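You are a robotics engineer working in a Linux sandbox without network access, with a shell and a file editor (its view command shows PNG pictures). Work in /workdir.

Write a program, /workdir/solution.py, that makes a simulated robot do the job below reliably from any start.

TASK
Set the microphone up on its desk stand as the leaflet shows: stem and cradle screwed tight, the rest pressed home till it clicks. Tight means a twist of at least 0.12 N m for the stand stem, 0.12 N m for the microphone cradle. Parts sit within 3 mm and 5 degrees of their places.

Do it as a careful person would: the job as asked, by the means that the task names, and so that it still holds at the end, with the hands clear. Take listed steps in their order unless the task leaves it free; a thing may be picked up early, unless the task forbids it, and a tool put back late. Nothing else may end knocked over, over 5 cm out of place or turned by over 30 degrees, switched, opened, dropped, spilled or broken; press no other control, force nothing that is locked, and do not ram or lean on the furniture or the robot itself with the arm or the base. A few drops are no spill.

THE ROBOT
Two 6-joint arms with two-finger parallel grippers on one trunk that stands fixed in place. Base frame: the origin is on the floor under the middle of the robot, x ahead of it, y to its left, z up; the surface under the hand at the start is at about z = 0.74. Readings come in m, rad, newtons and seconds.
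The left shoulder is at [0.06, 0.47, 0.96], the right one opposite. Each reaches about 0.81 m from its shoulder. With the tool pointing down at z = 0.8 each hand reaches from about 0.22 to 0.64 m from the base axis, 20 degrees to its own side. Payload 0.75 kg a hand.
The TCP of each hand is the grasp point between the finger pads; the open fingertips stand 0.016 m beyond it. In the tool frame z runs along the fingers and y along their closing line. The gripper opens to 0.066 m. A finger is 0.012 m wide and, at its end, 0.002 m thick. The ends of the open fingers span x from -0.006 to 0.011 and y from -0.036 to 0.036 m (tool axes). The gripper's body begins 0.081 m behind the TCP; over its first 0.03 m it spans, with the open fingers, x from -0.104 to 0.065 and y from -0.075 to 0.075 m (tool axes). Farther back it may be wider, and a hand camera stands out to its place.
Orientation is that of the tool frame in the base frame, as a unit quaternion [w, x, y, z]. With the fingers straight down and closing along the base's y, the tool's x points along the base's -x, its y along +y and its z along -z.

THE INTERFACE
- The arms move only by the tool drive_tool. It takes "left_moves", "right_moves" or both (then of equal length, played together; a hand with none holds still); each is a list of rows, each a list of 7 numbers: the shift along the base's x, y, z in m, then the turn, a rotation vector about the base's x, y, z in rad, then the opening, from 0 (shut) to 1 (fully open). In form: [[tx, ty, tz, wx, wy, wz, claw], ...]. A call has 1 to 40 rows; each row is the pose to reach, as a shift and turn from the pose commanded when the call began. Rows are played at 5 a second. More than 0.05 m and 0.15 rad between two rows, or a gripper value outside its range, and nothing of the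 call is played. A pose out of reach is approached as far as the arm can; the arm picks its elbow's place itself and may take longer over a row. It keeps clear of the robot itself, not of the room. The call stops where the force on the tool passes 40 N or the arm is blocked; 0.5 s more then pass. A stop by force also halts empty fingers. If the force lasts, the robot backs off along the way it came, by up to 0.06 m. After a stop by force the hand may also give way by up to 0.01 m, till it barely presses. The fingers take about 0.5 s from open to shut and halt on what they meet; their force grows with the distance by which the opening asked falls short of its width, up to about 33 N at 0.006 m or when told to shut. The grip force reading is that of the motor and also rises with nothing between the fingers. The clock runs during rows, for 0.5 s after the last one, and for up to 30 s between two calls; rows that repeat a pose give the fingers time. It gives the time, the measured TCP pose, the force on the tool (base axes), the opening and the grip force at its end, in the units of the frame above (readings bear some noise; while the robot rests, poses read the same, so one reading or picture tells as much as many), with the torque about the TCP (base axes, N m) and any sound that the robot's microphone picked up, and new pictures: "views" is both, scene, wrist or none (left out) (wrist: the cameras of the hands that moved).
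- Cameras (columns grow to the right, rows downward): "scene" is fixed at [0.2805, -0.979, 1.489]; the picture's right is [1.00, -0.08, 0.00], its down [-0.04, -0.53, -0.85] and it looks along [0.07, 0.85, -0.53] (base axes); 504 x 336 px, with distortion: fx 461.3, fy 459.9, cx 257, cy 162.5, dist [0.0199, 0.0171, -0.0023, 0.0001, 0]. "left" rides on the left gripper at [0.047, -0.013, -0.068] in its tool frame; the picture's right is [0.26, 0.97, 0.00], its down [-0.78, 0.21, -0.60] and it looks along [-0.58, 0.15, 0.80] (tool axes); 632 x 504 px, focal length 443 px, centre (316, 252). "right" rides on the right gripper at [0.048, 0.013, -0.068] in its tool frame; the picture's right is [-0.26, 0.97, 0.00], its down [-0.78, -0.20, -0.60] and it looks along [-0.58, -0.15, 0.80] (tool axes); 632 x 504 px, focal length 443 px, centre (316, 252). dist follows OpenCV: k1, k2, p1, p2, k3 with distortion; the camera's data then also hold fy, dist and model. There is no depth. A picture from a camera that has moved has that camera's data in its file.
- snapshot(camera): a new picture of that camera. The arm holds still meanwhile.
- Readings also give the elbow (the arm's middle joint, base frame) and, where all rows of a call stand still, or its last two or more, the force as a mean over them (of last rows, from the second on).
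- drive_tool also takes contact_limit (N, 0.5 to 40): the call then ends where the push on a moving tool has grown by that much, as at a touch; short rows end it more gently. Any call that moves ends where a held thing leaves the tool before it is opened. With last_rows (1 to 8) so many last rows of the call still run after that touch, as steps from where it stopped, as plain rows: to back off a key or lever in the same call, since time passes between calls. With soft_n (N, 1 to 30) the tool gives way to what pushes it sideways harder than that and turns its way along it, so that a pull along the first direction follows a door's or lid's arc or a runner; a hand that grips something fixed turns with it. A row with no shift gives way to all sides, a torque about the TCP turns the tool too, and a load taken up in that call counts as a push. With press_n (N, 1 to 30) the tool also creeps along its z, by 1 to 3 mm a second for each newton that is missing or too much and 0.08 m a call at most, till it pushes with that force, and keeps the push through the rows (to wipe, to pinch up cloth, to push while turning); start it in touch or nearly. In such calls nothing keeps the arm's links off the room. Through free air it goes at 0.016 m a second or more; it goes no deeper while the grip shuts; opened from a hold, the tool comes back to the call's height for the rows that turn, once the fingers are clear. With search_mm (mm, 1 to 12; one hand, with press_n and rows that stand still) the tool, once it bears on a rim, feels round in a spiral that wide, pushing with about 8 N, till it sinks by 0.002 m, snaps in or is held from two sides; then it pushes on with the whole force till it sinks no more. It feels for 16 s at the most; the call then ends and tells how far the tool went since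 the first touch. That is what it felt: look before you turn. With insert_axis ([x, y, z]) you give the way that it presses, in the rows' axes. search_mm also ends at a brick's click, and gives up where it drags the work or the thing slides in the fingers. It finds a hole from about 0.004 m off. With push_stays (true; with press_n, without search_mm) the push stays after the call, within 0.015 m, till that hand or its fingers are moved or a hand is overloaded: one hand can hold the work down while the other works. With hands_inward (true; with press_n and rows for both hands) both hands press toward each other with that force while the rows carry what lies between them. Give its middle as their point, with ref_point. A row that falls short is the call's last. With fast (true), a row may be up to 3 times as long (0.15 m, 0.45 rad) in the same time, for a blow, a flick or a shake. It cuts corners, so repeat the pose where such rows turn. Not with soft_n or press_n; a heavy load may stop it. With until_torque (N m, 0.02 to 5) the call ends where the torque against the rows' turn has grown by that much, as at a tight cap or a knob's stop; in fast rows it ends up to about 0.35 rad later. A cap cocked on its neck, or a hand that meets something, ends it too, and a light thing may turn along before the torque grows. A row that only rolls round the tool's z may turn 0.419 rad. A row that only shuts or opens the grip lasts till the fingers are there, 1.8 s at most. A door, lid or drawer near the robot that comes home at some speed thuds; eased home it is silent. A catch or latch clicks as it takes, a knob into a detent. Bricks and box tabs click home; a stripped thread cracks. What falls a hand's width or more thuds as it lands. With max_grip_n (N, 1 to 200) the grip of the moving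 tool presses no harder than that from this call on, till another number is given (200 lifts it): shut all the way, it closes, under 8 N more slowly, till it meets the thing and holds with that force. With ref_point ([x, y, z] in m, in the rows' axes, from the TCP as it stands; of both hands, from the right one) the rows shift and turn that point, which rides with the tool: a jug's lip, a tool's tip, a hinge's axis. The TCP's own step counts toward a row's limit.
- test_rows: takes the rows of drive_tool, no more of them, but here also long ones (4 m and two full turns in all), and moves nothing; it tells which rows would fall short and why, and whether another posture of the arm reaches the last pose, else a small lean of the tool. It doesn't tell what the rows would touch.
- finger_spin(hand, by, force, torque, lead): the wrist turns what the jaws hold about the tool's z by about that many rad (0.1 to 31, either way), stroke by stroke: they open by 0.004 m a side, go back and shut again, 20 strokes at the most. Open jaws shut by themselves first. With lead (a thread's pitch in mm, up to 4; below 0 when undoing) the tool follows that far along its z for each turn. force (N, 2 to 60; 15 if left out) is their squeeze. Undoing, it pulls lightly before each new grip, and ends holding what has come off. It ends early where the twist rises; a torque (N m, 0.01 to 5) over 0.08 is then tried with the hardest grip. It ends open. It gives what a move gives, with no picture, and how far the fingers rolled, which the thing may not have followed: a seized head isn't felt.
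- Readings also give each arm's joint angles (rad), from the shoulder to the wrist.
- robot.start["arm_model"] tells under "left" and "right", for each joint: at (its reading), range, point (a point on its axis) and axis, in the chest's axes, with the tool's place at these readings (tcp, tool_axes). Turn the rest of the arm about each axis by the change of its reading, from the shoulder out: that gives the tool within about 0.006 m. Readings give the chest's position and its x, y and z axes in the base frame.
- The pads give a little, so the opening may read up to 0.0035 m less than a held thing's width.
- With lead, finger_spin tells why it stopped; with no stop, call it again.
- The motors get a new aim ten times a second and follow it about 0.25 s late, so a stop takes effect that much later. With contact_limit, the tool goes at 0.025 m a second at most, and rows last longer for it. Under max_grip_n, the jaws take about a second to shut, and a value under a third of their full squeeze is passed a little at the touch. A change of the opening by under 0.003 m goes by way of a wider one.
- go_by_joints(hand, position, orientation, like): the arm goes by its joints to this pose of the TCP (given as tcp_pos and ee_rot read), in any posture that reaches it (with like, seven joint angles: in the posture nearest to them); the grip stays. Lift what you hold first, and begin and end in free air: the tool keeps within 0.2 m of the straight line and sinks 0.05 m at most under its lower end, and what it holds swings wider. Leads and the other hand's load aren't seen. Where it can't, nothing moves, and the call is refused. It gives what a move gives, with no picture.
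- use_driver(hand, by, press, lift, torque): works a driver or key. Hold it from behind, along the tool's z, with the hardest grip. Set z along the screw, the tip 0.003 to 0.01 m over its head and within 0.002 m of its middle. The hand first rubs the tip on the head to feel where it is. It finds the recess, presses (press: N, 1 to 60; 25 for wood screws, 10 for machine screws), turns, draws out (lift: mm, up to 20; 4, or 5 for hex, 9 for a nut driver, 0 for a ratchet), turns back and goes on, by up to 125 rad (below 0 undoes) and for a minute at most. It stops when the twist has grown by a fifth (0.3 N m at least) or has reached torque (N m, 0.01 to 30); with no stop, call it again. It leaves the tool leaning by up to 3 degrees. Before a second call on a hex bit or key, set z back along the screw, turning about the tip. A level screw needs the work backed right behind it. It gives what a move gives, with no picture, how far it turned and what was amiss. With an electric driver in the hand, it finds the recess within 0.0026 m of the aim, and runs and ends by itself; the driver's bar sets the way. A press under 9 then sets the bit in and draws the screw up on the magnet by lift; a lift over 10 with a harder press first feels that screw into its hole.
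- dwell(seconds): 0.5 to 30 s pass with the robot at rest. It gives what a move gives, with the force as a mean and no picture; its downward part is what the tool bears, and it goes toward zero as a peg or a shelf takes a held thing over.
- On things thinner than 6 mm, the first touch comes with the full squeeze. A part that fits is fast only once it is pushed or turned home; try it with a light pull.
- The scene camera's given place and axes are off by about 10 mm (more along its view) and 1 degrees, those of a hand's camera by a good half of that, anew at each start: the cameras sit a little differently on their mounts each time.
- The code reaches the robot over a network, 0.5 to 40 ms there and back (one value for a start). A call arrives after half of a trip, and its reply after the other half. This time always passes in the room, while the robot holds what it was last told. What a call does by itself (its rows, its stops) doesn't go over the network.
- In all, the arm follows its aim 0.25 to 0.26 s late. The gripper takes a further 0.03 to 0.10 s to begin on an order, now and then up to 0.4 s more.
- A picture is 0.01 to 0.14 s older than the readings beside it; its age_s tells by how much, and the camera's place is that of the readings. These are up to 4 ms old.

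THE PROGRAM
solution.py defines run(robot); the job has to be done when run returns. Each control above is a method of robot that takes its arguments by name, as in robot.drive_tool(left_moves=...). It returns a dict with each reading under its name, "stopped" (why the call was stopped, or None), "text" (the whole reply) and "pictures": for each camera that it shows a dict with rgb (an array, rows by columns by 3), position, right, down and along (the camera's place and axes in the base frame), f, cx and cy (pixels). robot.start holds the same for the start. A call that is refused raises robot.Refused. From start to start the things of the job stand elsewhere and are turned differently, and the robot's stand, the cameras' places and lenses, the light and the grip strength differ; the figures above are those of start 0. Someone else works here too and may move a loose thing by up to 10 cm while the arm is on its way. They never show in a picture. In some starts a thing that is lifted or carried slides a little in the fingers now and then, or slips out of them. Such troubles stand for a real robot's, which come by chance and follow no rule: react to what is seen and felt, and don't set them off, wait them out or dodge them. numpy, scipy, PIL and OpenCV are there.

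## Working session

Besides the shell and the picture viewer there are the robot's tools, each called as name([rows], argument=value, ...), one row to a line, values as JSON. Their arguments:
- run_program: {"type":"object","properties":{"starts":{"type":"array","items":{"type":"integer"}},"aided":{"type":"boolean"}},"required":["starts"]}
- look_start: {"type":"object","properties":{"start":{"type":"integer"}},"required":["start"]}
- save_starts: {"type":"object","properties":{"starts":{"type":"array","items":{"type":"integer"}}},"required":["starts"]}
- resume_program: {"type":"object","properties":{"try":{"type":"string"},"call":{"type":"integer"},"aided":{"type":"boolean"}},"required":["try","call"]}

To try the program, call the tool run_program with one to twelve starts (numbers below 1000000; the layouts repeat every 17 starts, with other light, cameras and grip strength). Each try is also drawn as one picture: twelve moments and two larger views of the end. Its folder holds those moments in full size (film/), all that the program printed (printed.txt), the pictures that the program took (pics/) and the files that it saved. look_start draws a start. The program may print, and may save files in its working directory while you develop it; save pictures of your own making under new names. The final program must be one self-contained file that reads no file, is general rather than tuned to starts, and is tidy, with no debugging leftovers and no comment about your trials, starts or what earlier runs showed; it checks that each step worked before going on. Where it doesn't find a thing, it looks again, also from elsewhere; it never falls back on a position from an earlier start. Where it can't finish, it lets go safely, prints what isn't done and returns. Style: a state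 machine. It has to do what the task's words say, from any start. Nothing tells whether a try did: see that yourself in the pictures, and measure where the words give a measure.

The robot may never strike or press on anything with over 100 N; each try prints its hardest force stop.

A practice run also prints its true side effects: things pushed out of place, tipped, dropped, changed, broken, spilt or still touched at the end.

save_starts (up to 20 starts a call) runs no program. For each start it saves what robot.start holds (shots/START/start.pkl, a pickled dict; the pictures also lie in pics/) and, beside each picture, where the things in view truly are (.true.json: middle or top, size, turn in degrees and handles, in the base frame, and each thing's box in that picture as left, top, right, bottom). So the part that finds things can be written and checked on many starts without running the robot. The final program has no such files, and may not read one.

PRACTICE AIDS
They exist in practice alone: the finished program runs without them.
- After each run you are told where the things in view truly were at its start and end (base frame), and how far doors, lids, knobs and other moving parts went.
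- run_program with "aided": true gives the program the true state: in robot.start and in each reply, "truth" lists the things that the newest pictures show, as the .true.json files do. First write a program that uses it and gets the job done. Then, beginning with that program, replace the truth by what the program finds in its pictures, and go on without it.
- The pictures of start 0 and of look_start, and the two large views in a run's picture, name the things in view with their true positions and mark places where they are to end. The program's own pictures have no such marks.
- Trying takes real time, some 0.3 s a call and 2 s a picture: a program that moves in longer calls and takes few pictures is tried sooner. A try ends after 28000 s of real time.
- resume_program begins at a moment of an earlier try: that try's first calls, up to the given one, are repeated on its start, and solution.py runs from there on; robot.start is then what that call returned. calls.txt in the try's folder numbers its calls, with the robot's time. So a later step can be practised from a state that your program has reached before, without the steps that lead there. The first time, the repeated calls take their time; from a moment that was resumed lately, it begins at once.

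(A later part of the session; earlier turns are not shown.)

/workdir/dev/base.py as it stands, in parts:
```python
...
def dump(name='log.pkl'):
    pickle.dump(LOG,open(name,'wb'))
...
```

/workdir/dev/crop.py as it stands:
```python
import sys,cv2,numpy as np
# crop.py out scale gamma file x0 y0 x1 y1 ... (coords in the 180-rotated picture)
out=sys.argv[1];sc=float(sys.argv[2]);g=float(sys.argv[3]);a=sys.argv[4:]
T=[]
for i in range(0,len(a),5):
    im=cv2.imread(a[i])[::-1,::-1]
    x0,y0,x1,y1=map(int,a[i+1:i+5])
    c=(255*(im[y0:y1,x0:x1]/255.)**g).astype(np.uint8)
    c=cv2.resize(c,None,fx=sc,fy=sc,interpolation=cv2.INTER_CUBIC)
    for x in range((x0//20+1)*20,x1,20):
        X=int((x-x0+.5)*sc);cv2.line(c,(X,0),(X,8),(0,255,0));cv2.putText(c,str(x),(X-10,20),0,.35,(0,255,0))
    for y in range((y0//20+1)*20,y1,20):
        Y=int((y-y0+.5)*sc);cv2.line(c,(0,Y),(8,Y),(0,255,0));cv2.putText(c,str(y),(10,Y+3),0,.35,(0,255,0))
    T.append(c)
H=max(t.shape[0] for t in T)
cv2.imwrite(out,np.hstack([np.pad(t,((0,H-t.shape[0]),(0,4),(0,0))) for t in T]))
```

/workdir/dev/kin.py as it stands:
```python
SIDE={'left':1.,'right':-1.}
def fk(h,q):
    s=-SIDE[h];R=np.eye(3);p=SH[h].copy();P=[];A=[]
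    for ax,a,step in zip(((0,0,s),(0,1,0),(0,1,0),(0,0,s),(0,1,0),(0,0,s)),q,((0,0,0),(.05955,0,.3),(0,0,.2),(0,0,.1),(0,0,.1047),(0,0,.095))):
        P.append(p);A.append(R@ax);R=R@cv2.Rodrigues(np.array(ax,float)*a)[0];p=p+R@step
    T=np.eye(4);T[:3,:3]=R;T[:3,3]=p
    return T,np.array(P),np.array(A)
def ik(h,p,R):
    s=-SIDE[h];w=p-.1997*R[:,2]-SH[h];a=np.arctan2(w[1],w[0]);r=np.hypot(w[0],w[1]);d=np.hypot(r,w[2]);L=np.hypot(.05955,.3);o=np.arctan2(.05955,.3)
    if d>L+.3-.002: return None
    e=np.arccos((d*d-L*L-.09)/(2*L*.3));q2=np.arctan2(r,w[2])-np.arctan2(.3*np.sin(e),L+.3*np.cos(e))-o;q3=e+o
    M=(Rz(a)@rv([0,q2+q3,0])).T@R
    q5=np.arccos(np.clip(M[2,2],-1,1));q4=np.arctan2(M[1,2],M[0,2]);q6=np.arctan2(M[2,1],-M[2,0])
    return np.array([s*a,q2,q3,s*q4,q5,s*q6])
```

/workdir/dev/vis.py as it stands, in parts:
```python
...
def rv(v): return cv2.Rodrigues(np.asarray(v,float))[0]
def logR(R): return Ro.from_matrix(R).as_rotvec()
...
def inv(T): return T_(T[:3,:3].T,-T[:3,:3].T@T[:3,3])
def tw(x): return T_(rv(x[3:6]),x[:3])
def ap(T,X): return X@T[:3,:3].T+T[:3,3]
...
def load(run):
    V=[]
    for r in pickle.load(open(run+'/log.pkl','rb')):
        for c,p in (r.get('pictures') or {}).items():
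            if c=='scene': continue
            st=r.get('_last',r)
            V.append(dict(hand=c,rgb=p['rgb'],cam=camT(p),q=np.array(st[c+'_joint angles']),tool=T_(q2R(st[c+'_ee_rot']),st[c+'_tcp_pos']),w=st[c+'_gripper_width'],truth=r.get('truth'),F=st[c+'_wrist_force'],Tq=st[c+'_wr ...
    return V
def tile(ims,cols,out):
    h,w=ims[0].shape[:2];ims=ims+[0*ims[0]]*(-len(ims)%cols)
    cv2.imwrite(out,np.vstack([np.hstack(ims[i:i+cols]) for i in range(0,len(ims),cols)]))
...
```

```bash
cd /workdir/dev; cat > t6.py <<'E'
from vis import *
SH={'left':np.array([0.06,0.47,0.96]),'right':np.array([0.06,-0.47,0.96])}
def Rz(a): return rv([0,0,a])
exec(open('kin.py').read())
G={}
for s in(7,8,11,13):
    for v in pickle.load(open(f'cal{s}.pkl','rb')):
        if v['q_']>.33: G.setdefault((s,v['hand']),[]).append({k:v[k] for k in('cam','fit','H','q','tool','hand')})
pickle.dump(G,open('calG.pkl','wb'))
E
python3 t6.py; cat > t7.py <<'E'
from vis import *
SH={'left':np.array([0.06,0.47,0.96]),'right':np.array([0.06,-0.47,0.96])}
def Rz(a): return rv([0,0,a])
exec(open('kin.py').read())
G=pickle.load(open('calG.pkl','rb'))
def grav(h,q):
    T,P,A=fk(h,q);pts=[(P[1]+.68*(P[2]-P[1]),.79,1),(P[2]+.53*(P[3]-P[2]),.32,2),(P[3]+.5*(P[4]-P[3]),.41,3),(P[4]+.46*(P[5]-P[4]),.115,4),(ap(T,np.array([0,0,-.125])),.25,5),(ap(T,np.array([-.034,0,-.105])),.42,5),(ap(T,np.array([0,0,-.05])),.17,5)]
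    return np.array([sum(A[j]@np.cross(c-P[j],[0,0,-9.81*m]) for c,m,l in pts if l>=j) for j in range(6)])
for key,V in G.items():
    for v in V:
        v['q6']=ik(key[1],v['tool'][:3,3],v['tool'][:3,:3]);v['qr']=v['q'][[0,1,3,4,5,6]]
        if v['q6'] is None: v['q6']=v['qr']
        v['g']=grav(key[1],v['q6']);v['F0']=fk(key[1],v['q6'])[0]
        Cv=np.linalg.inv(v['H']*2+np.eye(6))+np.diag(np.array([2e-4]*3+[5e-4]*3)**2);v['W']=np.linalg.cholesky(np.linalg.inv(Cv)).T
def errs(key,x,mode):
    h=key[1];out=[]
    for v in G[key]:
        q=v['q6'];dq=x[:6].copy()
        if 'g' in mode: dq+=x[12:18]*v['g']
        if 's' in mode: dq+=x[18:24]*(q-[.9,.4,1.3,0,1.4,0])
        if 'b' in mode: dq+=x[30:36]*np.tanh(v['g']/.03)
        c=fk(h,q+dq)[0]@inv(v['F0'])@v['cam']@tw(x[6:12])
        if 'w' in mode: c=tw(x[24:30])@c
        e=inv(c)@v['fit'];out.append(np.r_[e[:3,3],logR(e[:3,:3])])
    return np.array(out)
if __name__=='__main__':
  for mode in('o','g','gs','gb'):
    print('mode',mode)
    for key in G:
        sig=np.r_[[.05]*6,[.01]*3,[.015]*3,[.05]*6,[.05]*6,[.01]*6,[.03]*6]
        f=lambda x:np.r_[np.concatenate([v['W']@e for v,e in zip(G[key],errs(key,x*sig,mode))]),x]
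        r=least_squares(f,np.zeros(36),loss='soft_l1',max_nfev=12);x=r.x*sig;e=errs(key,x,mode)
        print(key,len(e),'cost',round(r.cost),'rms',np.median(abs(e),0)[:3]*1e3,np.degrees(np.median(abs(e),0)[3:]))
        print('    off',np.degrees(x[:6]).round(2),'mnt',(x[6:9]*1e3).round(1),np.degrees(x[9:12]).round(2),'\n    g',np.degrees(x[12:18]).round(2),'s',x[18:24].round(3),'b',np.degrees(x[30:]).round(2))
E
export OMP_NUM_THREADS=1 OPENBLAS_NUM_THREADS=1; time python3 t7.py
```

```text
mode o
(7, 'right') 32 cost 118 rms [0.7966 0.3962 0.3323] [0.0542 0.075  0.0365]
    off [-1.3   0.12 -0.29  2.71  1.3  -2.27] mnt [ 3.9 -0.2  6.6] [-0.04  0.09 -0.34] 
    g [0. 0. 0. 0. 0. 0.] s [0. 0. 0. 0. 0. 0.] b [0. 0. 0. 0. 0. 0.]
(7, 'left') 32 cost 122 rms [0.2945 0.4191 0.3288] [0.0375 0.0369 0.0347]
    off [-0.68  0.29 -0.16  0.77  1.04 -2.1 ] mnt [ 0.9 -4.6 -3.3] [ 0.43 -0.31 -0.24] 
    g [0. 0. 0. 0. 0. 0.] s [0. 0. 0. 0. 0. 0.] b [0. 0. 0. 0. 0. 0.]
(8, 'right') 32 cost 428 rms [1.0444 0.9668 0.8996] [0.0807 0.0424 0.0373]
    off [ 0.42  1.36 -1.04 -2.62  2.02  2.28] mnt [-1.8  5.   7.9] [ 0.21 -0.67 -0.23] 
    g [0. 0. 0. 0. 0. 0.] s [0. 0. 0. 0. 0. 0.] b [0. 0. 0. 0. 0. 0.]
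(8, 'left') 32 cost 129 rms [0.3555 0.6347 0.2434] [0.0702 0.032  0.0403]
    off [-0.08 -0.31  0.06  0.65 -0.32 -2.23] mnt [ 3.6  4.8 -4.1] [ 0.08 -0.35  0.15] 
    g [0. 0. 0. 0. 0. 0.] s [0. 0. 0. 0. 0. 0.] b [0. 0. 0. 0. 0. 0.]
(11, 'right') 32 cost 139 rms [0.5739 0.5214 0.2952] [0.0557 0.0867 0.0697]
    off [ 0.83  0.13 -0.11 -1.88 -0.57 -0.71] mnt [5.7 2.  5.8] [-0.03 -0.2  -0.16] 
    g [0. 0. 0. 0. 0. 0.] s [0. 0. 0. 0. 0. 0.] b [0. 0. 0. 0. 0. 0.]
(11, 'left') 32 cost 178 rms [0.8963 0.4269 0.2591] [0.0933 0.1459 0.0451]
    off [-0.03  0.33 -0.42  0.16  0.13  2.51] mnt [-1.8 -2.5 -3.7] [-0.23  0.25 -0.13] 
    g [0. 0. 0. 0. 0. 0.] s [0. 0. 0. 0. 0. 0.] b [0. 0. 0. 0. 0. 0.]
(13, 'right') 31 cost 461 rms [0.7988 0.9492 0.6515] [0.1289 0.0694 0.0642]
    off [ 0.48  1.1  -0.94 -2.98  1.78 -0.29] mnt [ -4.5   9.3 -12.8] [ 0.52  0.13 -0.07] 
    g [0. 0. 0. 0. 0. 0.] s [0. 0. 0. 0. 0. 0.] b [0. 0. 0. 0. 0. 0.]
(13, 'left') 32 cost 82 rms [0.3459 0.3029 0.2244] [0.0769 0.0438 0.0289]
    off [ 0.77  0.34 -0.17 -1.87 -0.51  2.2 ] mnt [-0.5  2.1  0.6] [-0.3  -0.02 -0.26] 
    g [0. 0. 0. 0. 0. 0.] s [0. 0. 0. 0. 0. 0.] b [0. 0. 0. 0. 0. 0.]
mode g
(7, 'right') 32 cost 890 rms [1.7143 3.0114 1.5985] [0.2863 0.1611 0.2468]
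    off [-0.4   0.05  0.03  2.12  0.52 -1.6 ] mnt [1.2 2.5 2. ] [-0.06  0.2  -0.04] 
    g [-0.    0.04  0.05 -0.25 -0.03 -0.  ] s [0. 0. 0. 0. 0. 0.] b [0. 0. 0. 0. 0. 0.]
(7, 'left') 32 cost 320 rms [0.9039 1.2035 0.2745] [0.254  0.2019 0.078 ]
    off [-0.47  0.22  0.22  0.58  1.   -1.61] mnt [ 0.6 -5.1 -2. ] [ 0.39 -0.27 -0.02] 
    g [ 0.   -0.01 -0.07 -0.31 -0.08 -0.03] s [0. 0. 0. 0. 0. 0.] b [0. 0. 0. 0. 0. 0.]
(8, 'right') 32 cost 606 rms [1.6289 1.4518 1.2702] [0.1775 0.185  0.1192]
    off [ 0.56  1.98 -0.2  -2.73  2.03  2.59] mnt [-1.3  5.2  7.8] [ 0.24 -0.73 -0.24] 
    g [-0.   -0.09 -0.18 -0.09  0.76 -0.01] s [0. 0. 0. 0. 0. 0.] b [0. 0. 0. 0. 0. 0.]
(8, 'left') 32 cost 232 rms [0.4658 0.7732 0.415 ] [0.1211 0.0471 0.0407]
    off [-0.15 -0.45 -0.03  0.74  0.2  -2.44] mnt [ 3.   2.3 -1.8] [-0.03 -0.2   0.11] 
    g [ 0.    0.01 -0.09  0.03  0.16 -0.01] s [0. 0. 0. 0. 0. 0.] b [0. 0. 0. 0. 0. 0.]
(11, 'right') 32 cost 504 rms [2.1225 0.4294 0.8509] [0.0902 0.2525 0.126 ]
    off [ 0.93  0.46 -0.01 -1.89 -0.44 -0.64] mnt [3.  1.8 3.1] [-0.05  0.   -0.09] 
    g [ 0.    0.02 -0.13 -0.07  0.   -0.  ] s [0. 0. 0. 0. 0. 0.] b [0. 0. 0. 0. 0. 0.]
(11, 'left') 32 cost 495 rms [1.5362 0.9286 0.5616] [0.0888 0.3914 0.2596]
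    off [ 0.03 -0.06 -0.03  0.07  0.22  2.22] mnt [-0.4 -2.4 -1.5] [-0.07  0.15 -0.13] 
    g [-0.    0.02 -0.08  0.   -0.02  0.02] s [0. 0. 0. 0. 0. 0.] b [0. 0. 0. 0. 0. 0.]
(13, 'right') 31 cost 771 rms [3.2987 1.4404 0.6466] [0.2867 0.407  0.1907]
    off [ 0.72  0.51 -0.05 -3.12  2.7  -0.12] mnt [-2.9  5.2 -6.9] [ 0.43 -0.14 -0.1 ] 
    g [-0.    0.02 -0.39  0.71  0.89  0.06] s [0. 0. 0. 0. 0. 0.] b [0. 0. 0. 0. 0. 0.]
(13, 'left') 32 cost 187 rms [0.503  0.6693 0.2112] [0.1586 0.0549 0.0404]
    off [ 0.61  0.39 -0.05 -1.69 -0.47  2.03] mnt [-0.7  0.9  1.1] [-0.19  0.15 -0.11] 
    g [ 0.   -0.02 -0.07 -0.11 -0.04  0.02] s [0. 0. 0. 0. 0. 0.] b [0. 0. 0. 0. 0. 0.]
mode gs
(7, 'right') 32 cost 531 rms [0.6439 1.4882 0.7743] [0.2382 0.1132 0.1913]
    off [-0.82  0.1   0.02  2.23  0.5  -2.04] mnt [2.1 2.2 1.9] [-0.03  0.23 -0.07] 
    g [ 0.    0.03  0.05 -0.3  -0.07 -0.02] s [-0.005 -0.002 -0.001  0.002  0.003  0.001] b [0. 0. 0. 0. 0. 0.]
(7, 'left') 32 cost 266 rms [0.7139 0.7527 0.3181] [0.146  0.1428 0.0498]
    off [-0.63  0.09  0.14  0.71  1.12 -1.75] mnt [ 1.1 -5.7 -2.4] [ 0.42 -0.28 -0.02] 
    g [-0.    0.03 -0.13 -0.09 -0.02  0.03] s [-0.001  0.001  0.006  0.007  0.009 -0.001] b [0. 0. 0. 0. 0. 0.]
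(8, 'right') 32 cost 809 rms [1.3644 0.6956 2.6724] [0.1922 0.2386 0.1314]
    off [ 0.48  0.71 -0.17 -2.73  1.64  2.29] mnt [-2.2  4.3  3.8] [ 0.16 -0.5  -0.1 ] 
    g [ 0.    0.1  -0.18  0.03  0.38 -0.  ] s [-0.019 -0.018  0.003  0.001  0.001 -0.006] b [0. 0. 0. 0. 0. 0.]
(8, 'left') 32 cost 335 rms [0.8418 0.8188 0.3546] [0.1332 0.1235 0.097 ]
    off [-0.12 -0.2  -0.    0.75  0.19 -2.27] mnt [ 2.9  2.5 -1.1] [-0.02 -0.17  0.11] 
    g [ 0.   -0.04 -0.07  0.07  0.14  0.01] s [ 0.004  0.005 -0.001 -0.002 -0.006  0.003] b [0. 0. 0. 0. 0. 0.]
(11, 'right') 32 cost 951 rms [3.2639 1.2555 1.2056] [0.2763 0.4654 0.2674]
    off [ 0.73  0.23 -0.06 -1.52 -0.17 -0.8 ] mnt [1.7 0.9 1.4] [-0.02  0.02 -0.09] 
    g [ 0.    0.13 -0.31 -0.02 -0.03 -0.  ] s [-0.004 -0.005  0.003 -0.    -0.001  0.001] b [0. 0. 0. 0. 0. 0.]
(11, 'left') 32 cost 678 rms [2.8025 1.9741 0.4853] [0.1404 0.4438 0.2549]
    off [-0.21  0.05  0.01  0.28 -0.15  2.16] mnt [-0.3 -2.9 -1.5] [-0.03  0.12 -0.15] 
    g [ 0.   -0.03 -0.    0.   -0.02 -0.  ] s [ 0.003 -0.001 -0.002  0.     0.001  0.007] b [0. 0. 0. 0. 0. 0.]
(13, 'right') 31 cost 1423 rms [4.4174 5.2998 2.5611] [1.0482 0.746  0.359 ]
    off [ 0.16  0.01  0.06 -2.75  1.36 -1.06] mnt [-3.8  2.3 -1.5] [ 0.06 -0.11 -0.17] 
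    g [-0.   -0.09  0.08  0.01  0.17 -0.01] s [ 0.003  0.001 -0.005 -0.     0.002 -0.007] b [0. 0. 0. 0. 0. 0.]
(13, 'left') 32 cost 209 rms [0.6242 0.7004 0.2564] [0.1594 0.0959 0.0407]
    off [ 0.58  0.22 -0.06 -1.64 -0.41  1.95] mnt [-0.7  1.1  0.7] [-0.23  0.13 -0.12] 
    g [-0.    0.02 -0.09 -0.22 -0.06  0.  ] s [ 0.004 -0.005 -0.002 -0.    -0.001  0.003] b [0. 0. 0. 0. 0. 0.]
mode gb
(7, 'right') 32 cost 422 rms [1.9443 0.3857 0.8762] [0.0657 0.3958 0.0532]
    off [-1.34  0.2   0.    2.74  0.74 -2.61] mnt [2.7 1.9 3.6] [-0.04  0.3  -0.09] 
    g [ 0.    0.02  0.   -0.31 -0.05  0.  ] s [ 0. -0.  0. -0. -0. -0.] b [ 0.    0.07  0.    0.04 -0.02  0.01]
(7, 'left') 32 cost 336 rms [0.8452 1.3724 0.2526] [0.2509 0.2168 0.0744]
    off [-0.49  0.28  0.23  0.55  0.99 -1.59] mnt [ 0.5 -5.2 -2.3] [ 0.4  -0.28 -0.03] 
    g [ 0.   -0.03 -0.07 -0.44 -0.12 -0.  ] s [-0.  0.  0. -0. -0.  0.] b [ 0.    0.1   0.08  0.04 -0.05 -0.04]
(8, 'right') 32 cost 1028 rms [2.097  1.8061 1.8456] [0.1216 0.4897 0.1317]
    off [ 0.07  0.58 -0.08 -2.51  1.09  1.79] mnt [-1.5  4.6  3.9] [ 0.04 -0.32 -0.03] 
    g [ 0.    0.1  -0.13 -0.05  0.22  0.  ] s [ 0.  0.  0.  0.  0. -0.] b [-0.    0.21 -0.03 -0.06  0.29  0.04]
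(8, 'left') 32 cost 234 rms [0.4942 0.7151 0.4315] [0.1101 0.0666 0.0355]
    off [-0.16 -0.4  -0.02  0.73  0.16 -2.42] mnt [ 2.9  2.4 -1.6] [-0.03 -0.2   0.1 ] 
    g [ 0.    0.02 -0.09  0.07  0.14 -0.  ] s [ 0.  0. -0. -0. -0. -0.] b [-0.   -0.14 -0.01  0.04  0.05 -0.03]
(11, 'right') 32 cost 188 rms [0.7064 0.5108 0.3375] [0.0554 0.1027 0.0766]
    off [ 0.88  0.26 -0.03 -1.94 -0.58 -0.56] mnt [4.9 2.6 4.9] [-0.09 -0.05 -0.14] 
    g [ 0.   -0.02 -0.01  0.01 -0.04 -0.  ] s [-0. -0.  0. -0. -0. -0.] b [ 0.    0.09 -0.01  0.03 -0.03 -0.05]
(11, 'left') 32 cost 491 rms [2.5874 1.9965 0.4193] [0.1836 0.4714 0.1343]
    off [-0.15 -0.08 -0.03  0.41  0.07  2.21] mnt [-0.  -2.3 -1.2] [-0.05  0.12 -0.16] 
    g [-0.    0.   -0.05  0.04 -0.04  0.01] s [0. 0. 0. 0. 0. 0.] b [ 0.   -0.03 -0.01  0.02  0.02  0.09]
(13, 'right') 31 cost 3292 rms [4.4685 9.1621 2.5497] [1.1873 0.9392 1.2375]
    off [-0.12 -0.03  0.12 -1.2   0.39 -0.5 ] mnt [-1.2  0.3 -0.5] [ 0.01 -0.04 -0.07] 
    g [ 0.   -0.19  0.45 -0.01  0.03  0.  ] s [ 0.  0. -0. -0. -0.  0.] b [ 0.   -0.01  0.04  0.01  0.09  0.02]
(13, 'left') 32 cost 181 rms [0.4563 0.6054 0.2169] [0.1184 0.0621 0.0314]
    off [ 0.63  0.33 -0.06 -1.68 -0.4   2.04] mnt [-0.5  0.7  0.9] [-0.18  0.16 -0.11] 
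    g [-0.   -0.02 -0.06 -0.07 -0.04  0.01] s [ 0.  0. -0. -0. -0. -0.] b [ 0.    0.12 -0.02 -0.08 -0.15  0.08]
real	0m45.729s
user	0m45.594s
sys	0m0.047s
```

```bash
cd /workdir/dev; cat > t8.py <<'E'
from t7 import *
for mode in('o','g','gb','gs','gw'):
    print('mode',mode)
    for key in G:
        sig=np.r_[[.05]*6,[.01]*3,[.015]*3,[.05]*6,[.05]*6,[.01]*6,[.03]*6]
        f=lambda x:np.concatenate([v['W']@e for v,e in zip(G[key],errs(key,x*sig,mode))])
        x=np.zeros(36)
        for it in range(4):
            r=f(x);J=np.array([(f(x+1e-4*e)-r)/1e-4 for e in np.eye(36)]).T;d=np.zeros(36)
            for k in range(6):
                w=1/np.sqrt(1+((r+J@d)/2)**2) if k else np.ones(len(r));H=J.T@(J*w[:,None])+np.eye(36);d=-np.linalg.solve(H,J.T@(w*r)+x)
            x+=d
        r=f(x);x=x*sig;e=errs(key,x,mode)
        print(key,len(e),'cost',round(np.minimum(r*r,9).sum()),'med',np.median(abs(e),0)[:3]*1e3,np.degrees(np.median(abs(e),0)[3:]))
        print('    off',np.degrees(x[:6]).round(2),'mnt',(x[6:9]*1e3).round(1),np.degrees(x[9:12]).round(2),'g',np.degrees(x[12:18]).round(2),*(['s',x[18:24].round(3)] if 's' in mode else ['b',np.degrees(x[30:]).round(2)] if 'b' in mode else ['w',x[24:30].round(4)] if 'w' in mode else []))
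print(np.array([v['g'] for v in G[7,'right']])[:6])
E
export OMP_NUM_THREADS=1 OPENBLAS_NUM_THREADS=1; time python3 t8.py
```

```text
mode o
(7, 'right') 32 cost 325 med [0.6493 0.457  0.2164] [0.0764 0.0658 0.0342]
    off [-1.25  0.16 -0.28  2.67  1.26 -2.18] mnt [3.6 0.  6.1] [-0.04  0.16 -0.34] g [0. 0. 0. 0. 0. 0.]
(7, 'left') 32 cost 338 med [0.3213 0.4402 0.3024] [0.0568 0.0347 0.0394]
    off [-0.68  0.24 -0.14  0.77  1.03 -2.23] mnt [ 0.8 -4.7 -3. ] [ 0.43 -0.2  -0.33] g [0. 0. 0. 0. 0. 0.]
(8, 'right') 32 cost 722 med [0.8535 0.6635 0.6555] [0.0532 0.0545 0.0486]
    off [ 0.36  1.31 -1.23 -2.55  2.24  1.84] mnt [-1.   3.4  9. ] [ 0.18 -0.95  0.03] g [0. 0. 0. 0. 0. 0.]
(8, 'left') 32 cost 380 med [0.3559 0.6379 0.2386] [0.0724 0.0336 0.0431]
    off [-0.08 -0.3   0.06  0.65 -0.32 -2.16] mnt [ 3.7  4.8 -4.1] [ 0.08 -0.39  0.2 ] g [0. 0. 0. 0. 0. 0.]
(11, 'right') 32 cost 438 med [0.5959 0.4997 0.2995] [0.0569 0.087  0.0647]
    off [ 0.84  0.12 -0.1  -1.88 -0.57 -0.71] mnt [5.7 2.  5.8] [-0.03 -0.2  -0.16] g [0. 0. 0. 0. 0. 0.]
(11, 'left') 32 cost 489 med [0.9257 0.4049 0.2774] [0.1032 0.1518 0.0492]
    off [-0.02  0.3  -0.39  0.15  0.11  2.45] mnt [-1.9 -2.5 -3.5] [-0.21  0.3  -0.17] g [0. 0. 0. 0. 0. 0.]
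(13, 'right') 31 cost 762 med [0.9332 0.7204 0.7331] [0.0965 0.0642 0.0743]
    off [ 0.42  0.96 -0.93 -2.91  1.87 -0.23] mnt [ -4.4   9.  -11.7] [ 0.56  0.18 -0.16] g [0. 0. 0. 0. 0. 0.]
(13, 'left') 32 cost 232 med [0.2843 0.4491 0.1999] [0.0728 0.0443 0.0285]
    off [ 0.77  0.43 -0.25 -1.89 -0.47  2.21] mnt [-0.3  2.   0.3] [-0.33 -0.07 -0.28] g [0. 0. 0. 0. 0. 0.]
mode g
(7, 'right') 32 cost 320 med [0.6274 0.4324 0.2094] [0.0798 0.0645 0.036 ]
    off [-1.25  0.18 -0.07  2.67  1.25 -2.18] mnt [3.6 0.  6.1] [-0.04  0.16 -0.35] g [ 0.   -0.   -0.05 -0.04  0.04  0.84]
(7, 'left') 32 cost 266 med [0.3338 0.3561 0.1878] [0.0477 0.0236 0.0322]
    off [-0.67  0.57  0.39  0.88  1.   -2.12] mnt [ 1.4 -4.7 -2.9] [ 0.43 -0.21 -0.21] g [ 0.   -0.03 -0.15 -0.44  0.23 -0.48]
(8, 'right') 32 cost 691 med [0.7741 0.7397 0.2639] [0.0937 0.0626 0.061 ]
    off [ 0.32  2.01 -0.2  -2.53  2.31  1.96] mnt [-1.   2.7  9.2] [ 0.2  -0.87 -0.12] g [ 0.   -0.08 -0.29 -0.34  0.3   0.77]
(8, 'left') 32 cost 323 med [0.3632 0.7103 0.3367] [0.0771 0.027  0.0309]
    off [-0.07 -0.56  0.14  0.63 -0.31 -2.21] mnt [ 3.6  4.8 -4. ] [ 0.05 -0.37  0.14] g [ 0.    0.03 -0.02  0.23  0.14  0.95]
(11, 'right') 32 cost 394 med [0.6034 0.5151 0.2503] [0.0741 0.0934 0.0462]
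    off [ 0.83 -0.02 -0.09 -1.87 -0.5  -0.72] mnt [5.7 1.8 6.3] [-0.07 -0.2  -0.15] g [ 0.    0.01 -0.01  0.46  0.19 -0.36]
(11, 'left') 32 cost 446 med [0.8429 0.3106 0.2597] [0.0909 0.1328 0.0492]
    off [-0.02  0.62 -0.25  0.16  0.22  2.46] mnt [-1.6 -2.3 -4. ] [-0.25  0.26 -0.2 ] g [ 0.   -0.02 -0.06  0.01 -0.23 -1.01]
(13, 'right') 31 cost 628 med [0.6982 0.6943 0.3984] [0.0809 0.0567 0.0596]
    off [ 0.4   1.86  0.52 -2.86  1.84 -0.27] mnt [ -4.5   8.8 -12.6] [ 0.61  0.12 -0.17] g [ 0.   -0.09 -0.38 -0.91 -0.17  2.24]
(13, 'left') 32 cost 210 med [0.3155 0.4182 0.2296] [0.077 0.045 0.029]
    off [ 0.77  0.46  0.23 -1.88 -0.49  2.18] mnt [-0.4  2.2  0.1] [-0.33 -0.04 -0.31] g [ 0.   -0.   -0.11 -0.03 -0.25 -0.84]
mode gb
(7, 'right') 32 cost 318 med [0.6238 0.4329 0.2103] [0.0828 0.0644 0.0346]
    off [-1.25  0.13 -0.03  2.67  1.25 -2.19] mnt [3.7 0.  6.1] [-0.04  0.16 -0.34] g [ 0.   -0.   -0.06 -0.03  0.01  1.6 ] b [ 0.    0.05 -0.01 -0.    0.01 -0.04]
(7, 'left') 32 cost 267 med [0.3193 0.3576 0.1886] [0.0477 0.0219 0.0298]
    off [-0.67  0.42  0.29  0.88  1.   -2.11] mnt [ 1.4 -4.7 -2.9] [ 0.43 -0.2  -0.2 ] g [ 0.   -0.03 -0.15 -0.48  0.31  0.16] b [ 0.    0.15  0.1   0.01 -0.02 -0.04]
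(8, 'right') 32 cost 687 med [0.737  0.746  0.2475] [0.1105 0.0498 0.0591]
    off [ 0.32  1.48 -0.15 -2.53  2.32  1.98] mnt [-1.   2.6  9.3] [ 0.21 -0.86 -0.14] g [ 0.   -0.08 -0.29 -0.23  0.31  2.16] b [ 0.    0.53 -0.05 -0.03  0.   -0.07]
(8, 'left') 32 cost 321 med [0.3516 0.7113 0.339 ] [0.0752 0.0267 0.0281]
    off [-0.07 -0.42  0.11  0.63 -0.31 -2.23] mnt [ 3.6  4.8 -4. ] [ 0.06 -0.36  0.13] g [ 0.    0.03 -0.02  0.3   0.17 -0.59] b [ 0.   -0.15  0.04 -0.02 -0.01  0.07]
(11, 'right') 32 cost 390 med [0.5978 0.5218 0.2482] [0.0745 0.0939 0.0483]
    off [ 0.83 -0.02 -0.08 -1.87 -0.52 -0.71] mnt [5.7 1.9 6.2] [-0.07 -0.2  -0.15] g [ 0.    0.01 -0.    0.39  0.26  2.49] b [ 0.   -0.01 -0.03  0.01 -0.02 -0.13]
(11, 'left') 32 cost 441 med [0.8225 0.3127 0.255 ] [0.0788 0.1342 0.0406]
    off [-0.02  0.46 -0.15  0.14 -0.37  2.44] mnt [-1.6 -2.3 -4. ] [-0.26  0.27 -0.21] g [ 0.   -0.02 -0.08 -0.09 -0.26 -1.77] b [ 0.    0.16 -0.05  0.05  0.6   0.06]
(13, 'right') 31 cost 612 med [0.6968 0.6766 0.3777] [0.0631 0.0504 0.0522]
    off [ 0.4   1.38  0.67 -2.86  1.85 -0.31] mnt [ -4.5   8.8 -12.5] [ 0.61  0.11 -0.13] g [ 0.   -0.09 -0.48 -0.42 -0.18 -0.83] b [ 0.    0.5   0.24 -0.07  0.03  0.15]
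(13, 'left') 32 cost 209 med [0.3122 0.4224 0.231 ] [0.0728 0.0458 0.0289]
    off [ 0.77  0.34  0.17 -1.89 -0.49  2.18] mnt [-0.4  2.2  0.1] [-0.33 -0.04 -0.31] g [ 0.   -0.   -0.11 -0.01 -0.26  0.37] b [ 0.    0.12  0.06 -0.    0.01 -0.05]
mode gs
(7, 'right') 32 cost 289 med [0.4919 0.4338 0.2509] [0.0673 0.0428 0.0309]
    off [-1.24  0.36 -0.6   2.67  1.28 -2.16] mnt [3.7 0.  6. ] [-0.06  0.16 -0.35] g [ 0.   -0.02  0.06  0.09  0.04 -0.44] s [0.    0.005 0.003 0.002 0.003 0.001]
(7, 'left') 32 cost 200 med [0.2405 0.2947 0.2037] [0.0398 0.027  0.0226]
    off [-0.57 -0.09  0.38  0.83  1.13 -2.01] mnt [ 1.7 -4.6 -2.8] [ 0.39 -0.25 -0.24] g [ 0.    0.06 -0.18  0.08  0.34 -0.12] s [-0.004 -0.002  0.006  0.005  0.005 -0.001]
(8, 'right') 32 cost 550 med [0.6415 0.7566 0.2765] [0.0858 0.0899 0.0476]
    off [ 0.31  2.82 -2.26 -2.52  2.34  1.97] mnt [-1.1  2.1  6.7] [ 0.13 -0.82 -0.17] g [ 0.   -0.13  0.1   0.12  0.32  2.43] s [-0.017  0.011  0.01   0.004  0.011 -0.005]
(8, 'left') 32 cost 303 med [0.3244 0.6941 0.3045] [0.0794 0.0356 0.0332]
    off [-0.07 -0.7   0.85  0.62 -0.39 -2.18] mnt [ 3.6  5.  -4.1] [ 0.05 -0.39  0.17] g [ 0.    0.05 -0.17  0.13  0.28  0.25] s [ 0.001 -0.004 -0.003 -0.001 -0.     0.001]
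(11, 'right') 32 cost 294 med [0.4364 0.5046 0.2649] [0.065  0.055  0.0264]
    off [ 0.83  0.24  0.02 -1.88 -0.57 -0.62] mnt [5.8 2.  5.7] [-0.03 -0.18 -0.21] g [ 0.   -0.01 -0.03  0.02  0.12 -1.36] s [ 0.001  0.001 -0.002 -0.003 -0.002  0.002]
(11, 'left') 32 cost 416 med [0.7074 0.3197 0.2896] [0.0864 0.1398 0.0358]
    off [-0.03  0.97 -0.3   0.12  0.14  2.38] mnt [-1.8 -2.  -4.8] [-0.25  0.27 -0.21] g [ 0.   -0.06 -0.04  0.49 -0.54 -2.75] s [-0.001  0.    -0.003  0.008 -0.003  0.002]
(13, 'right') 31 cost 533 med [0.6723 0.6569 0.3068] [0.0833 0.0591 0.0262]
    off [ 0.42  1.18  0.39 -2.89  1.85 -0.45] mnt [ -4.4   8.3 -13.5] [ 0.54  0.08 -0.02] g [ 0.    0.02 -0.39 -0.57  0.36  4.1 ] s [-0.008 -0.003  0.008 -0.007  0.009 -0.003]
(13, 'left') 32 cost 199 med [0.3157 0.4179 0.1861] [0.0743 0.0485 0.0262]
    off [ 0.78  0.27 -0.12 -1.88 -0.45  2.15] mnt [-0.3  2.2 -0.1] [-0.33 -0.02 -0.33] g [ 0.    0.03 -0.04 -0.2  -0.5  -0.87] s [-0.001 -0.002  0.001 -0.002 -0.     0.   ]
mode gw
(7, 'right') 32 cost 149 med [0.3341 0.2334 0.151 ] [0.0438 0.0495 0.0223]
    off [-0.84 -0.12 -0.04  2.64  1.36 -1.94] mnt [5.1 0.4 4.9] [-0.09 -0.01 -0.23] g [ 0.    0.01 -0.03 -0.03 -0.1  -0.24] w [ 0.0023 -0.0011 -0.0018  0.0011  0.0015  0.0005]
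(7, 'left') 32 cost 82 med [0.1391 0.1835 0.0841] [0.032  0.0196 0.0257]
    off [-0.5   0.35  0.48  0.97  1.05 -1.62] mnt [ 1.5 -4.8 -3.4] [ 0.42 -0.42 -0.13] g [ 0.   -0.01 -0.1  -0.31 -0.01 -0.19] w [ 0.0061 -0.0006 -0.0001 -0.0008 -0.0037 -0.0026]
(8, 'right') 32 cost 197 med [0.2771 0.2699 0.1393] [0.0445 0.0297 0.0239]
    off [ 0.43  0.07  0.68 -2.48  2.05  2.46] mnt [-0.7 -0.5 10.1] [ 0.03 -0.68 -0.29] g [ 0.   -0.   -0.12  0.14  0.15 -0.05] w [ 0.0045  0.0007 -0.0002 -0.0032  0.001   0.0025]
(8, 'left') 32 cost 83 med [0.1851 0.2153 0.105 ] [0.0268 0.0273 0.024 ]
    off [ 0.   -0.23 -0.2   0.49 -0.2  -2.4 ] mnt [ 3.4  5.7 -4.2] [ 0.05 -0.18  0.18] g [ 0.    0.01 -0.04 -0.    0.11  0.89] w [-0.0065 -0.0014  0.0006 -0.002   0.0059  0.003 ]
(11, 'right') 32 cost 319 med [0.4868 0.4808 0.2997] [0.0591 0.0854 0.0398]
    off [ 0.57  0.56 -0.19 -1.87 -0.48 -0.84] mnt [5.  2.4 6.4] [ 0.02 -0.14 -0.2 ] g [ 0.   -0.   -0.05  0.52  0.27 -0.13] w [ 0.0011  0.0044  0.0013  0.0043 -0.0043  0.0012]
(11, 'left') 32 cost 260 med [0.5496 0.4924 0.1569] [0.0648 0.094  0.0408]
    off [-0.41  0.38 -0.46  0.36  0.1   2.15] mnt [-1.3 -1.1 -3.2] [ 0.02  0.28 -0.15] g [ 0.   -0.02 -0.02 -0.12 -0.11 -0.54] w [ 0.0012  0.0028 -0.0034  0.0039 -0.0058 -0.0001]
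(13, 'right') 31 cost 249 med [0.3096 0.2045 0.2444] [0.0643 0.0396 0.0291]
    off [ 0.84 -0.13  1.48 -3.06  1.83 -0.03] mnt [ -3.1   5.4 -10.1] [ 0.38 -0.07  0.01] g [ 0.   -0.   -0.31  0.02  0.24  1.31] w [-0.0004  0.002   0.0016 -0.0002  0.0073  0.0005]
(13, 'left') 32 cost 124 med [0.2874 0.2657 0.142 ] [0.0503 0.0469 0.0247]
    off [ 0.6  -0.17  0.13 -1.78 -0.37  2.02] mnt [ 0.5  2.3 -0.5] [-0.33 -0.16 -0.33] g [ 0.    0.01 -0.07 -0.16 -0.26 -0.15] w [-0.0015  0.0058 -0.005   0.0082  0.0011  0.0006]
[[ 0.      7.7231  4.1361 -0.075   0.0346  0.0109]
 [ 0.      7.2464  3.8604  0.4184  0.0132  0.0083]
 [ 0.      7.6761  4.1912  0.0305  0.1354  0.001 ]
 [ 0.      8.2435  4.175   0.093   0.0973 -0.001 ]
 [ 0.      9.1061  4.0621 -0.147  -0.0458  0.0045]
 [ 0.      6.3525  4.2374 -0.0457  0.1064 -0.0009]]
real	0m26.110s
user	0m25.846s
sys	0m0.052s
```

```bash
cd /workdir/dev; cat > t9.py <<'E'
from t7 import *
for h in('left','right'):
    E=np.array([inv(v['tool'])@v['cam'] for k in G if k[1]==h for v in G[k]])
    Rm=Ro.from_matrix(E[:,:3,:3]).mean();print(h,E[:,:3,3].mean(0)*1e3,E[:,:3,3].std(0)*1e3,Rm.as_rotvec().round(5).tolist(),np.degrees((Rm.inv()*Ro.from_matrix(E[:,:3,:3])).as_rotvec().std(0)));print(Rm.as_matrix())
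    M=T_(Rm.as_matrix(),E[:,:3,3].mean(0))
    for k in G:
        if k[1]==h:
            print('  ',k,np.mean([(inv(v['tool'])@v['cam'])[:3,3] for v in G[k]],0)*1e3)
            for v in G[k]: v['rd']=v['cam']@inv(M);v['M']=M;v['qq']=ik(h,v['rd'][:3,3],v['rd'][:3,:3])
    print('  joints vs cam',np.std([v['qq']-v['qr'] for k in G if k[1]==h for v in G[k] if v['qq'] is not None],0))
    print('  fk(joints) vs cam',np.std([fk(h,v['qr'])[0][:3,3]-v['rd'][:3,3] for k in G if k[1]==h for v in G[k]],0)*1e3)
def adj(T):
    R,p=T[:3,:3],T[:3,3];A=np.zeros((6,6));A[:3,:3]=A[3:,3:]=R;A[:3,3:]=np.cross(p,R.T).T;return A
STEP=((0,0,0),(.05955,0,.3),(0,0,.2),(0,0,.1),(0,0,.1047),(0,0,.095))
def model(h,v,x):
    q=v['qq'] if v['qq'] is not None else v['qr'];s=-SIDE[h];T=T_(p=SH[h]);J=np.zeros((6,48))
    for j,ax in enumerate(((0,0,s),(0,1,0),(0,1,0),(0,0,s),(0,1,0),(0,0,s))):
        T=T@tw(x[6*j:6*j+6]);A=adj(T);J[:,6*j:6*j+6]=A;J[:,42+j]=A[:,3:]@ax*v['g'][j]
        T=T@T_(rv(np.array(ax)*(q[j]+x[42+j]*v['g'][j])))@T_(p=STEP[j])
    T=T@inv(fk(h,q)[0])@v['cam']@tw(x[36:42]);J[:,36:42]=adj(T)
    e=inv(T)@v['fit'];return np.r_[e[:3,3],logR(e[:3,:3])],adj(inv(T))@J
def prior(lt,la,bt,ba,g):
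    s=np.tile([lt]*3+[np.radians(la)]*3,7).reshape(7,6);s[0]=[bt]*3+[np.radians(ba)]*3
    for j,o in enumerate((.8,.6,.7,2.2,1.4,2.2)): s[j,5 if j in(0,3,5) else 4]=np.radians(o)
    s[6]=[.004,.004,.006,.006,.006,.005]
    return np.r_[s.ravel(),np.radians(g*np.array([0,.3,1,2,2,2]))+1e-9]
def fit(h,V,sig):
    x=np.zeros(48)
    for it in range(4):
        H=np.diag(sig**-2.);b=-x/sig**2
        for v in V:
            e,J=model(h,v,x);r=v['W']@e;J=v['W']@J;w=1/np.sqrt(1+r@r/20) if it else 1;H+=w*J.T@J;b+=w*J.T@r
        x+=np.linalg.solve(H,b)
    return x
if __name__=='__main__':
  for pr in[(1e-6,1e-4,1e-6,1e-4,0),(1e-6,1e-4,.003,.3,0),(1e-6,1e-4,.003,.3,.1),(.001,1e-4,.003,.3,.1),(.001,.1,.003,.3,.1),(.002,.2,.002,.2,.1),(.002,.01,.002,.01,.1),(.004,.01,.002,.01,.1),(.0005,.2,.002,.2,.1)]:
    E=[];C=0
    for k,V in G.items():
        for f in range(3):
            x=fit(k[1],V[f::3],prior(*pr))
            for i,v in enumerate(V):
                if i%3!=f: e=model(k[1],v,x)[0];E.append(e);C+=min(((v['W']@e)**2).sum(),60)
    E=np.array(E);print(pr,round(C/len(E),1),np.median(abs(E),0)[:3]*1e3,np.degrees(np.median(abs(E),0)[3:]))
  X={k:fit(k[1],V,prior(.002,.1,.003,.3,.1)) for k,V in G.items()}
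  pickle.dump({k:(x,G[k][0]['M']) for k,x in X.items()},open('calX.pkl','wb'))
  A=np.array(list(X.values()));print((A[:,:42].reshape(-1,7,6)*([1e3]*3+[57.3]*3)).mean(0).round(2));print((A[:,:42].reshape(-1,7,6)*([1e3]*3+[57.3]*3)).std(0).round(2));print(np.degrees(A[:,42:]))
E
export OMP_NUM_THREADS=1 OPENBLAS_NUM_THREADS=1; time python3 t9.py; cd ..;  python3 dev/crop.py m1.png 4 0.5 runs/005_start5/pics/024_right.png 40 280 170 410 runs/005_start5/pics/024_right.png 440 190 570 320  runs/005_start5/pics/008_right.png 270 270 440 450;  python3 dev/crop.py m2.png 4 0.5 runs/005_start5/pics/012_right.png 230 210 440 430 runs/005_start5/pics/010_right.png 230 210 440 430
```

```text
left [ 47.626  -12.5795 -67.8826] [0.4651 0.4389 0.1854] [-0.54322, -0.41862, 1.265] [0.0616 0.0699 0.0472]
[[ 0.2553 -0.7761 -0.5766]
 [ 0.9669  0.205   0.1521]
 [ 0.0001 -0.5964  0.8027]]
   (7, 'left') [ 47.8316 -12.1352 -67.966 ]
   (8, 'left') [ 46.9781 -12.4664 -67.7271]
   (11, 'left') [ 47.9842 -12.7408 -67.9442]
   (13, 'left') [ 47.7102 -12.9756 -67.8933]
  joints vs cam [0.0008 0.0025 0.0042 0.0014 0.0021 0.0011]
  fk(joints) vs cam [0.4939 0.525  0.334 ]
right [ 47.5271  12.6937 -68.5555] [0.3466 0.3539 0.2231] [-0.44829, -0.58237, 1.7601] [0.0643 0.0606 0.0588]
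[[-0.2568 -0.7756 -0.5767]
 [ 0.9665 -0.2062 -0.153 ]
 [-0.0003 -0.5966  0.8025]]
   (7, 'right') [ 47.2208  12.7023 -68.485 ]
   (8, 'right') [ 47.7492  12.3422 -68.7806]
   (11, 'right') [ 47.4584  12.914  -68.4979]
   (13, 'right') [ 47.685   12.8202 -68.4553]
  joints vs cam [0.001  0.0017 0.0028 0.001  0.0017 0.0016]
  fk(joints) vs cam [0.3621 0.4382 0.3759]
(1e-06, 0.0001, 1e-06, 0.0001, 0) 24.1 [0.5939 0.5817 0.3149] [0.0732 0.0721 0.0496]
(1e-06, 0.0001, 0.003, 0.3, 0) 9.3 [0.3234 0.3368 0.2059] [0.0531 0.0474 0.0332]
(1e-06, 0.0001, 0.003, 0.3, 0.1) 9.5 [0.3367 0.3318 0.204 ] [0.0541 0.0486 0.0339]
(0.001, 0.0001, 0.003, 0.3, 0.1) 9.9 [0.3335 0.3218 0.2075] [0.0553 0.05   0.0323]
(0.001, 0.1, 0.003, 0.3, 0.1) 9.9 [0.3244 0.3258 0.2123] [0.0507 0.0467 0.0329]
(0.002, 0.2, 0.002, 0.2, 0.1) 11.1 [0.3424 0.309  0.236 ] [0.0499 0.0469 0.034 ]
(0.002, 0.01, 0.002, 0.01, 0.1) 13.1 [0.3765 0.3834 0.2775] [0.0577 0.0561 0.0344]
(0.004, 0.01, 0.002, 0.01, 0.1) 13.9 [0.3866 0.3845 0.292 ] [0.0573 0.0562 0.0354]
(0.0005, 0.2, 0.002, 0.2, 0.1) 9.9 [0.3357 0.3232 0.207 ] [0.0479 0.0473 0.0345]
[[ 2.1   0.53 -0.62  0.04  0.06  0.29]
 [-0.77 -0.25 -0.28 -0.02  0.16  0.  ]
 [ 0.34 -0.25  0.14  0.04  0.01 -0.04]
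 [-0.05 -0.29  0.07  0.01  0.   -0.6 ]
 [-0.07  0.08  0.07  0.02  0.68 -0.  ]
 [ 0.26  0.07 -0.2  -0.    0.   -0.09]
 [ 1.37  1.24 -0.28  0.06 -0.21 -0.12]]
[[4.15 2.39 0.58 0.18 0.25 0.55]
 [0.71 0.33 0.26 0.04 0.27 0.01]
 [0.71 0.33 0.35 0.06 0.41 0.05]
 [1.33 0.31 0.31 0.08 0.02 1.86]
 [0.81 0.23 0.31 0.05 0.92 0.  ]
 [0.45 0.23 0.69 0.05 0.   1.96]
 [2.75 2.93 5.5  0.22 0.24 0.11]]
[[ 0.      0.0133 -0.0091 -0.0221 -0.1153  0.0328]
 [ 0.     -0.0122 -0.0811 -0.2242 -0.0918 -0.0492]
 [ 0.     -0.0137 -0.0627  0.1102 -0.0743 -0.0214]
 [ 0.      0.0021  0.006  -0.0322  0.0438  0.1526]
 [ 0.     -0.0327 -0.0331  0.3957 -0.0544  0.0108]
 [ 0.     -0.0173 -0.0179  0.0122 -0.1735 -0.1535]
 [ 0.     -0.0192 -0.1838 -0.0448  0.1706  0.0046]
 [ 0.      0.018  -0.0036 -0.182  -0.0676  0.0249]]
real	0m7.972s
user	0m7.713s
sys	0m0.083s
```

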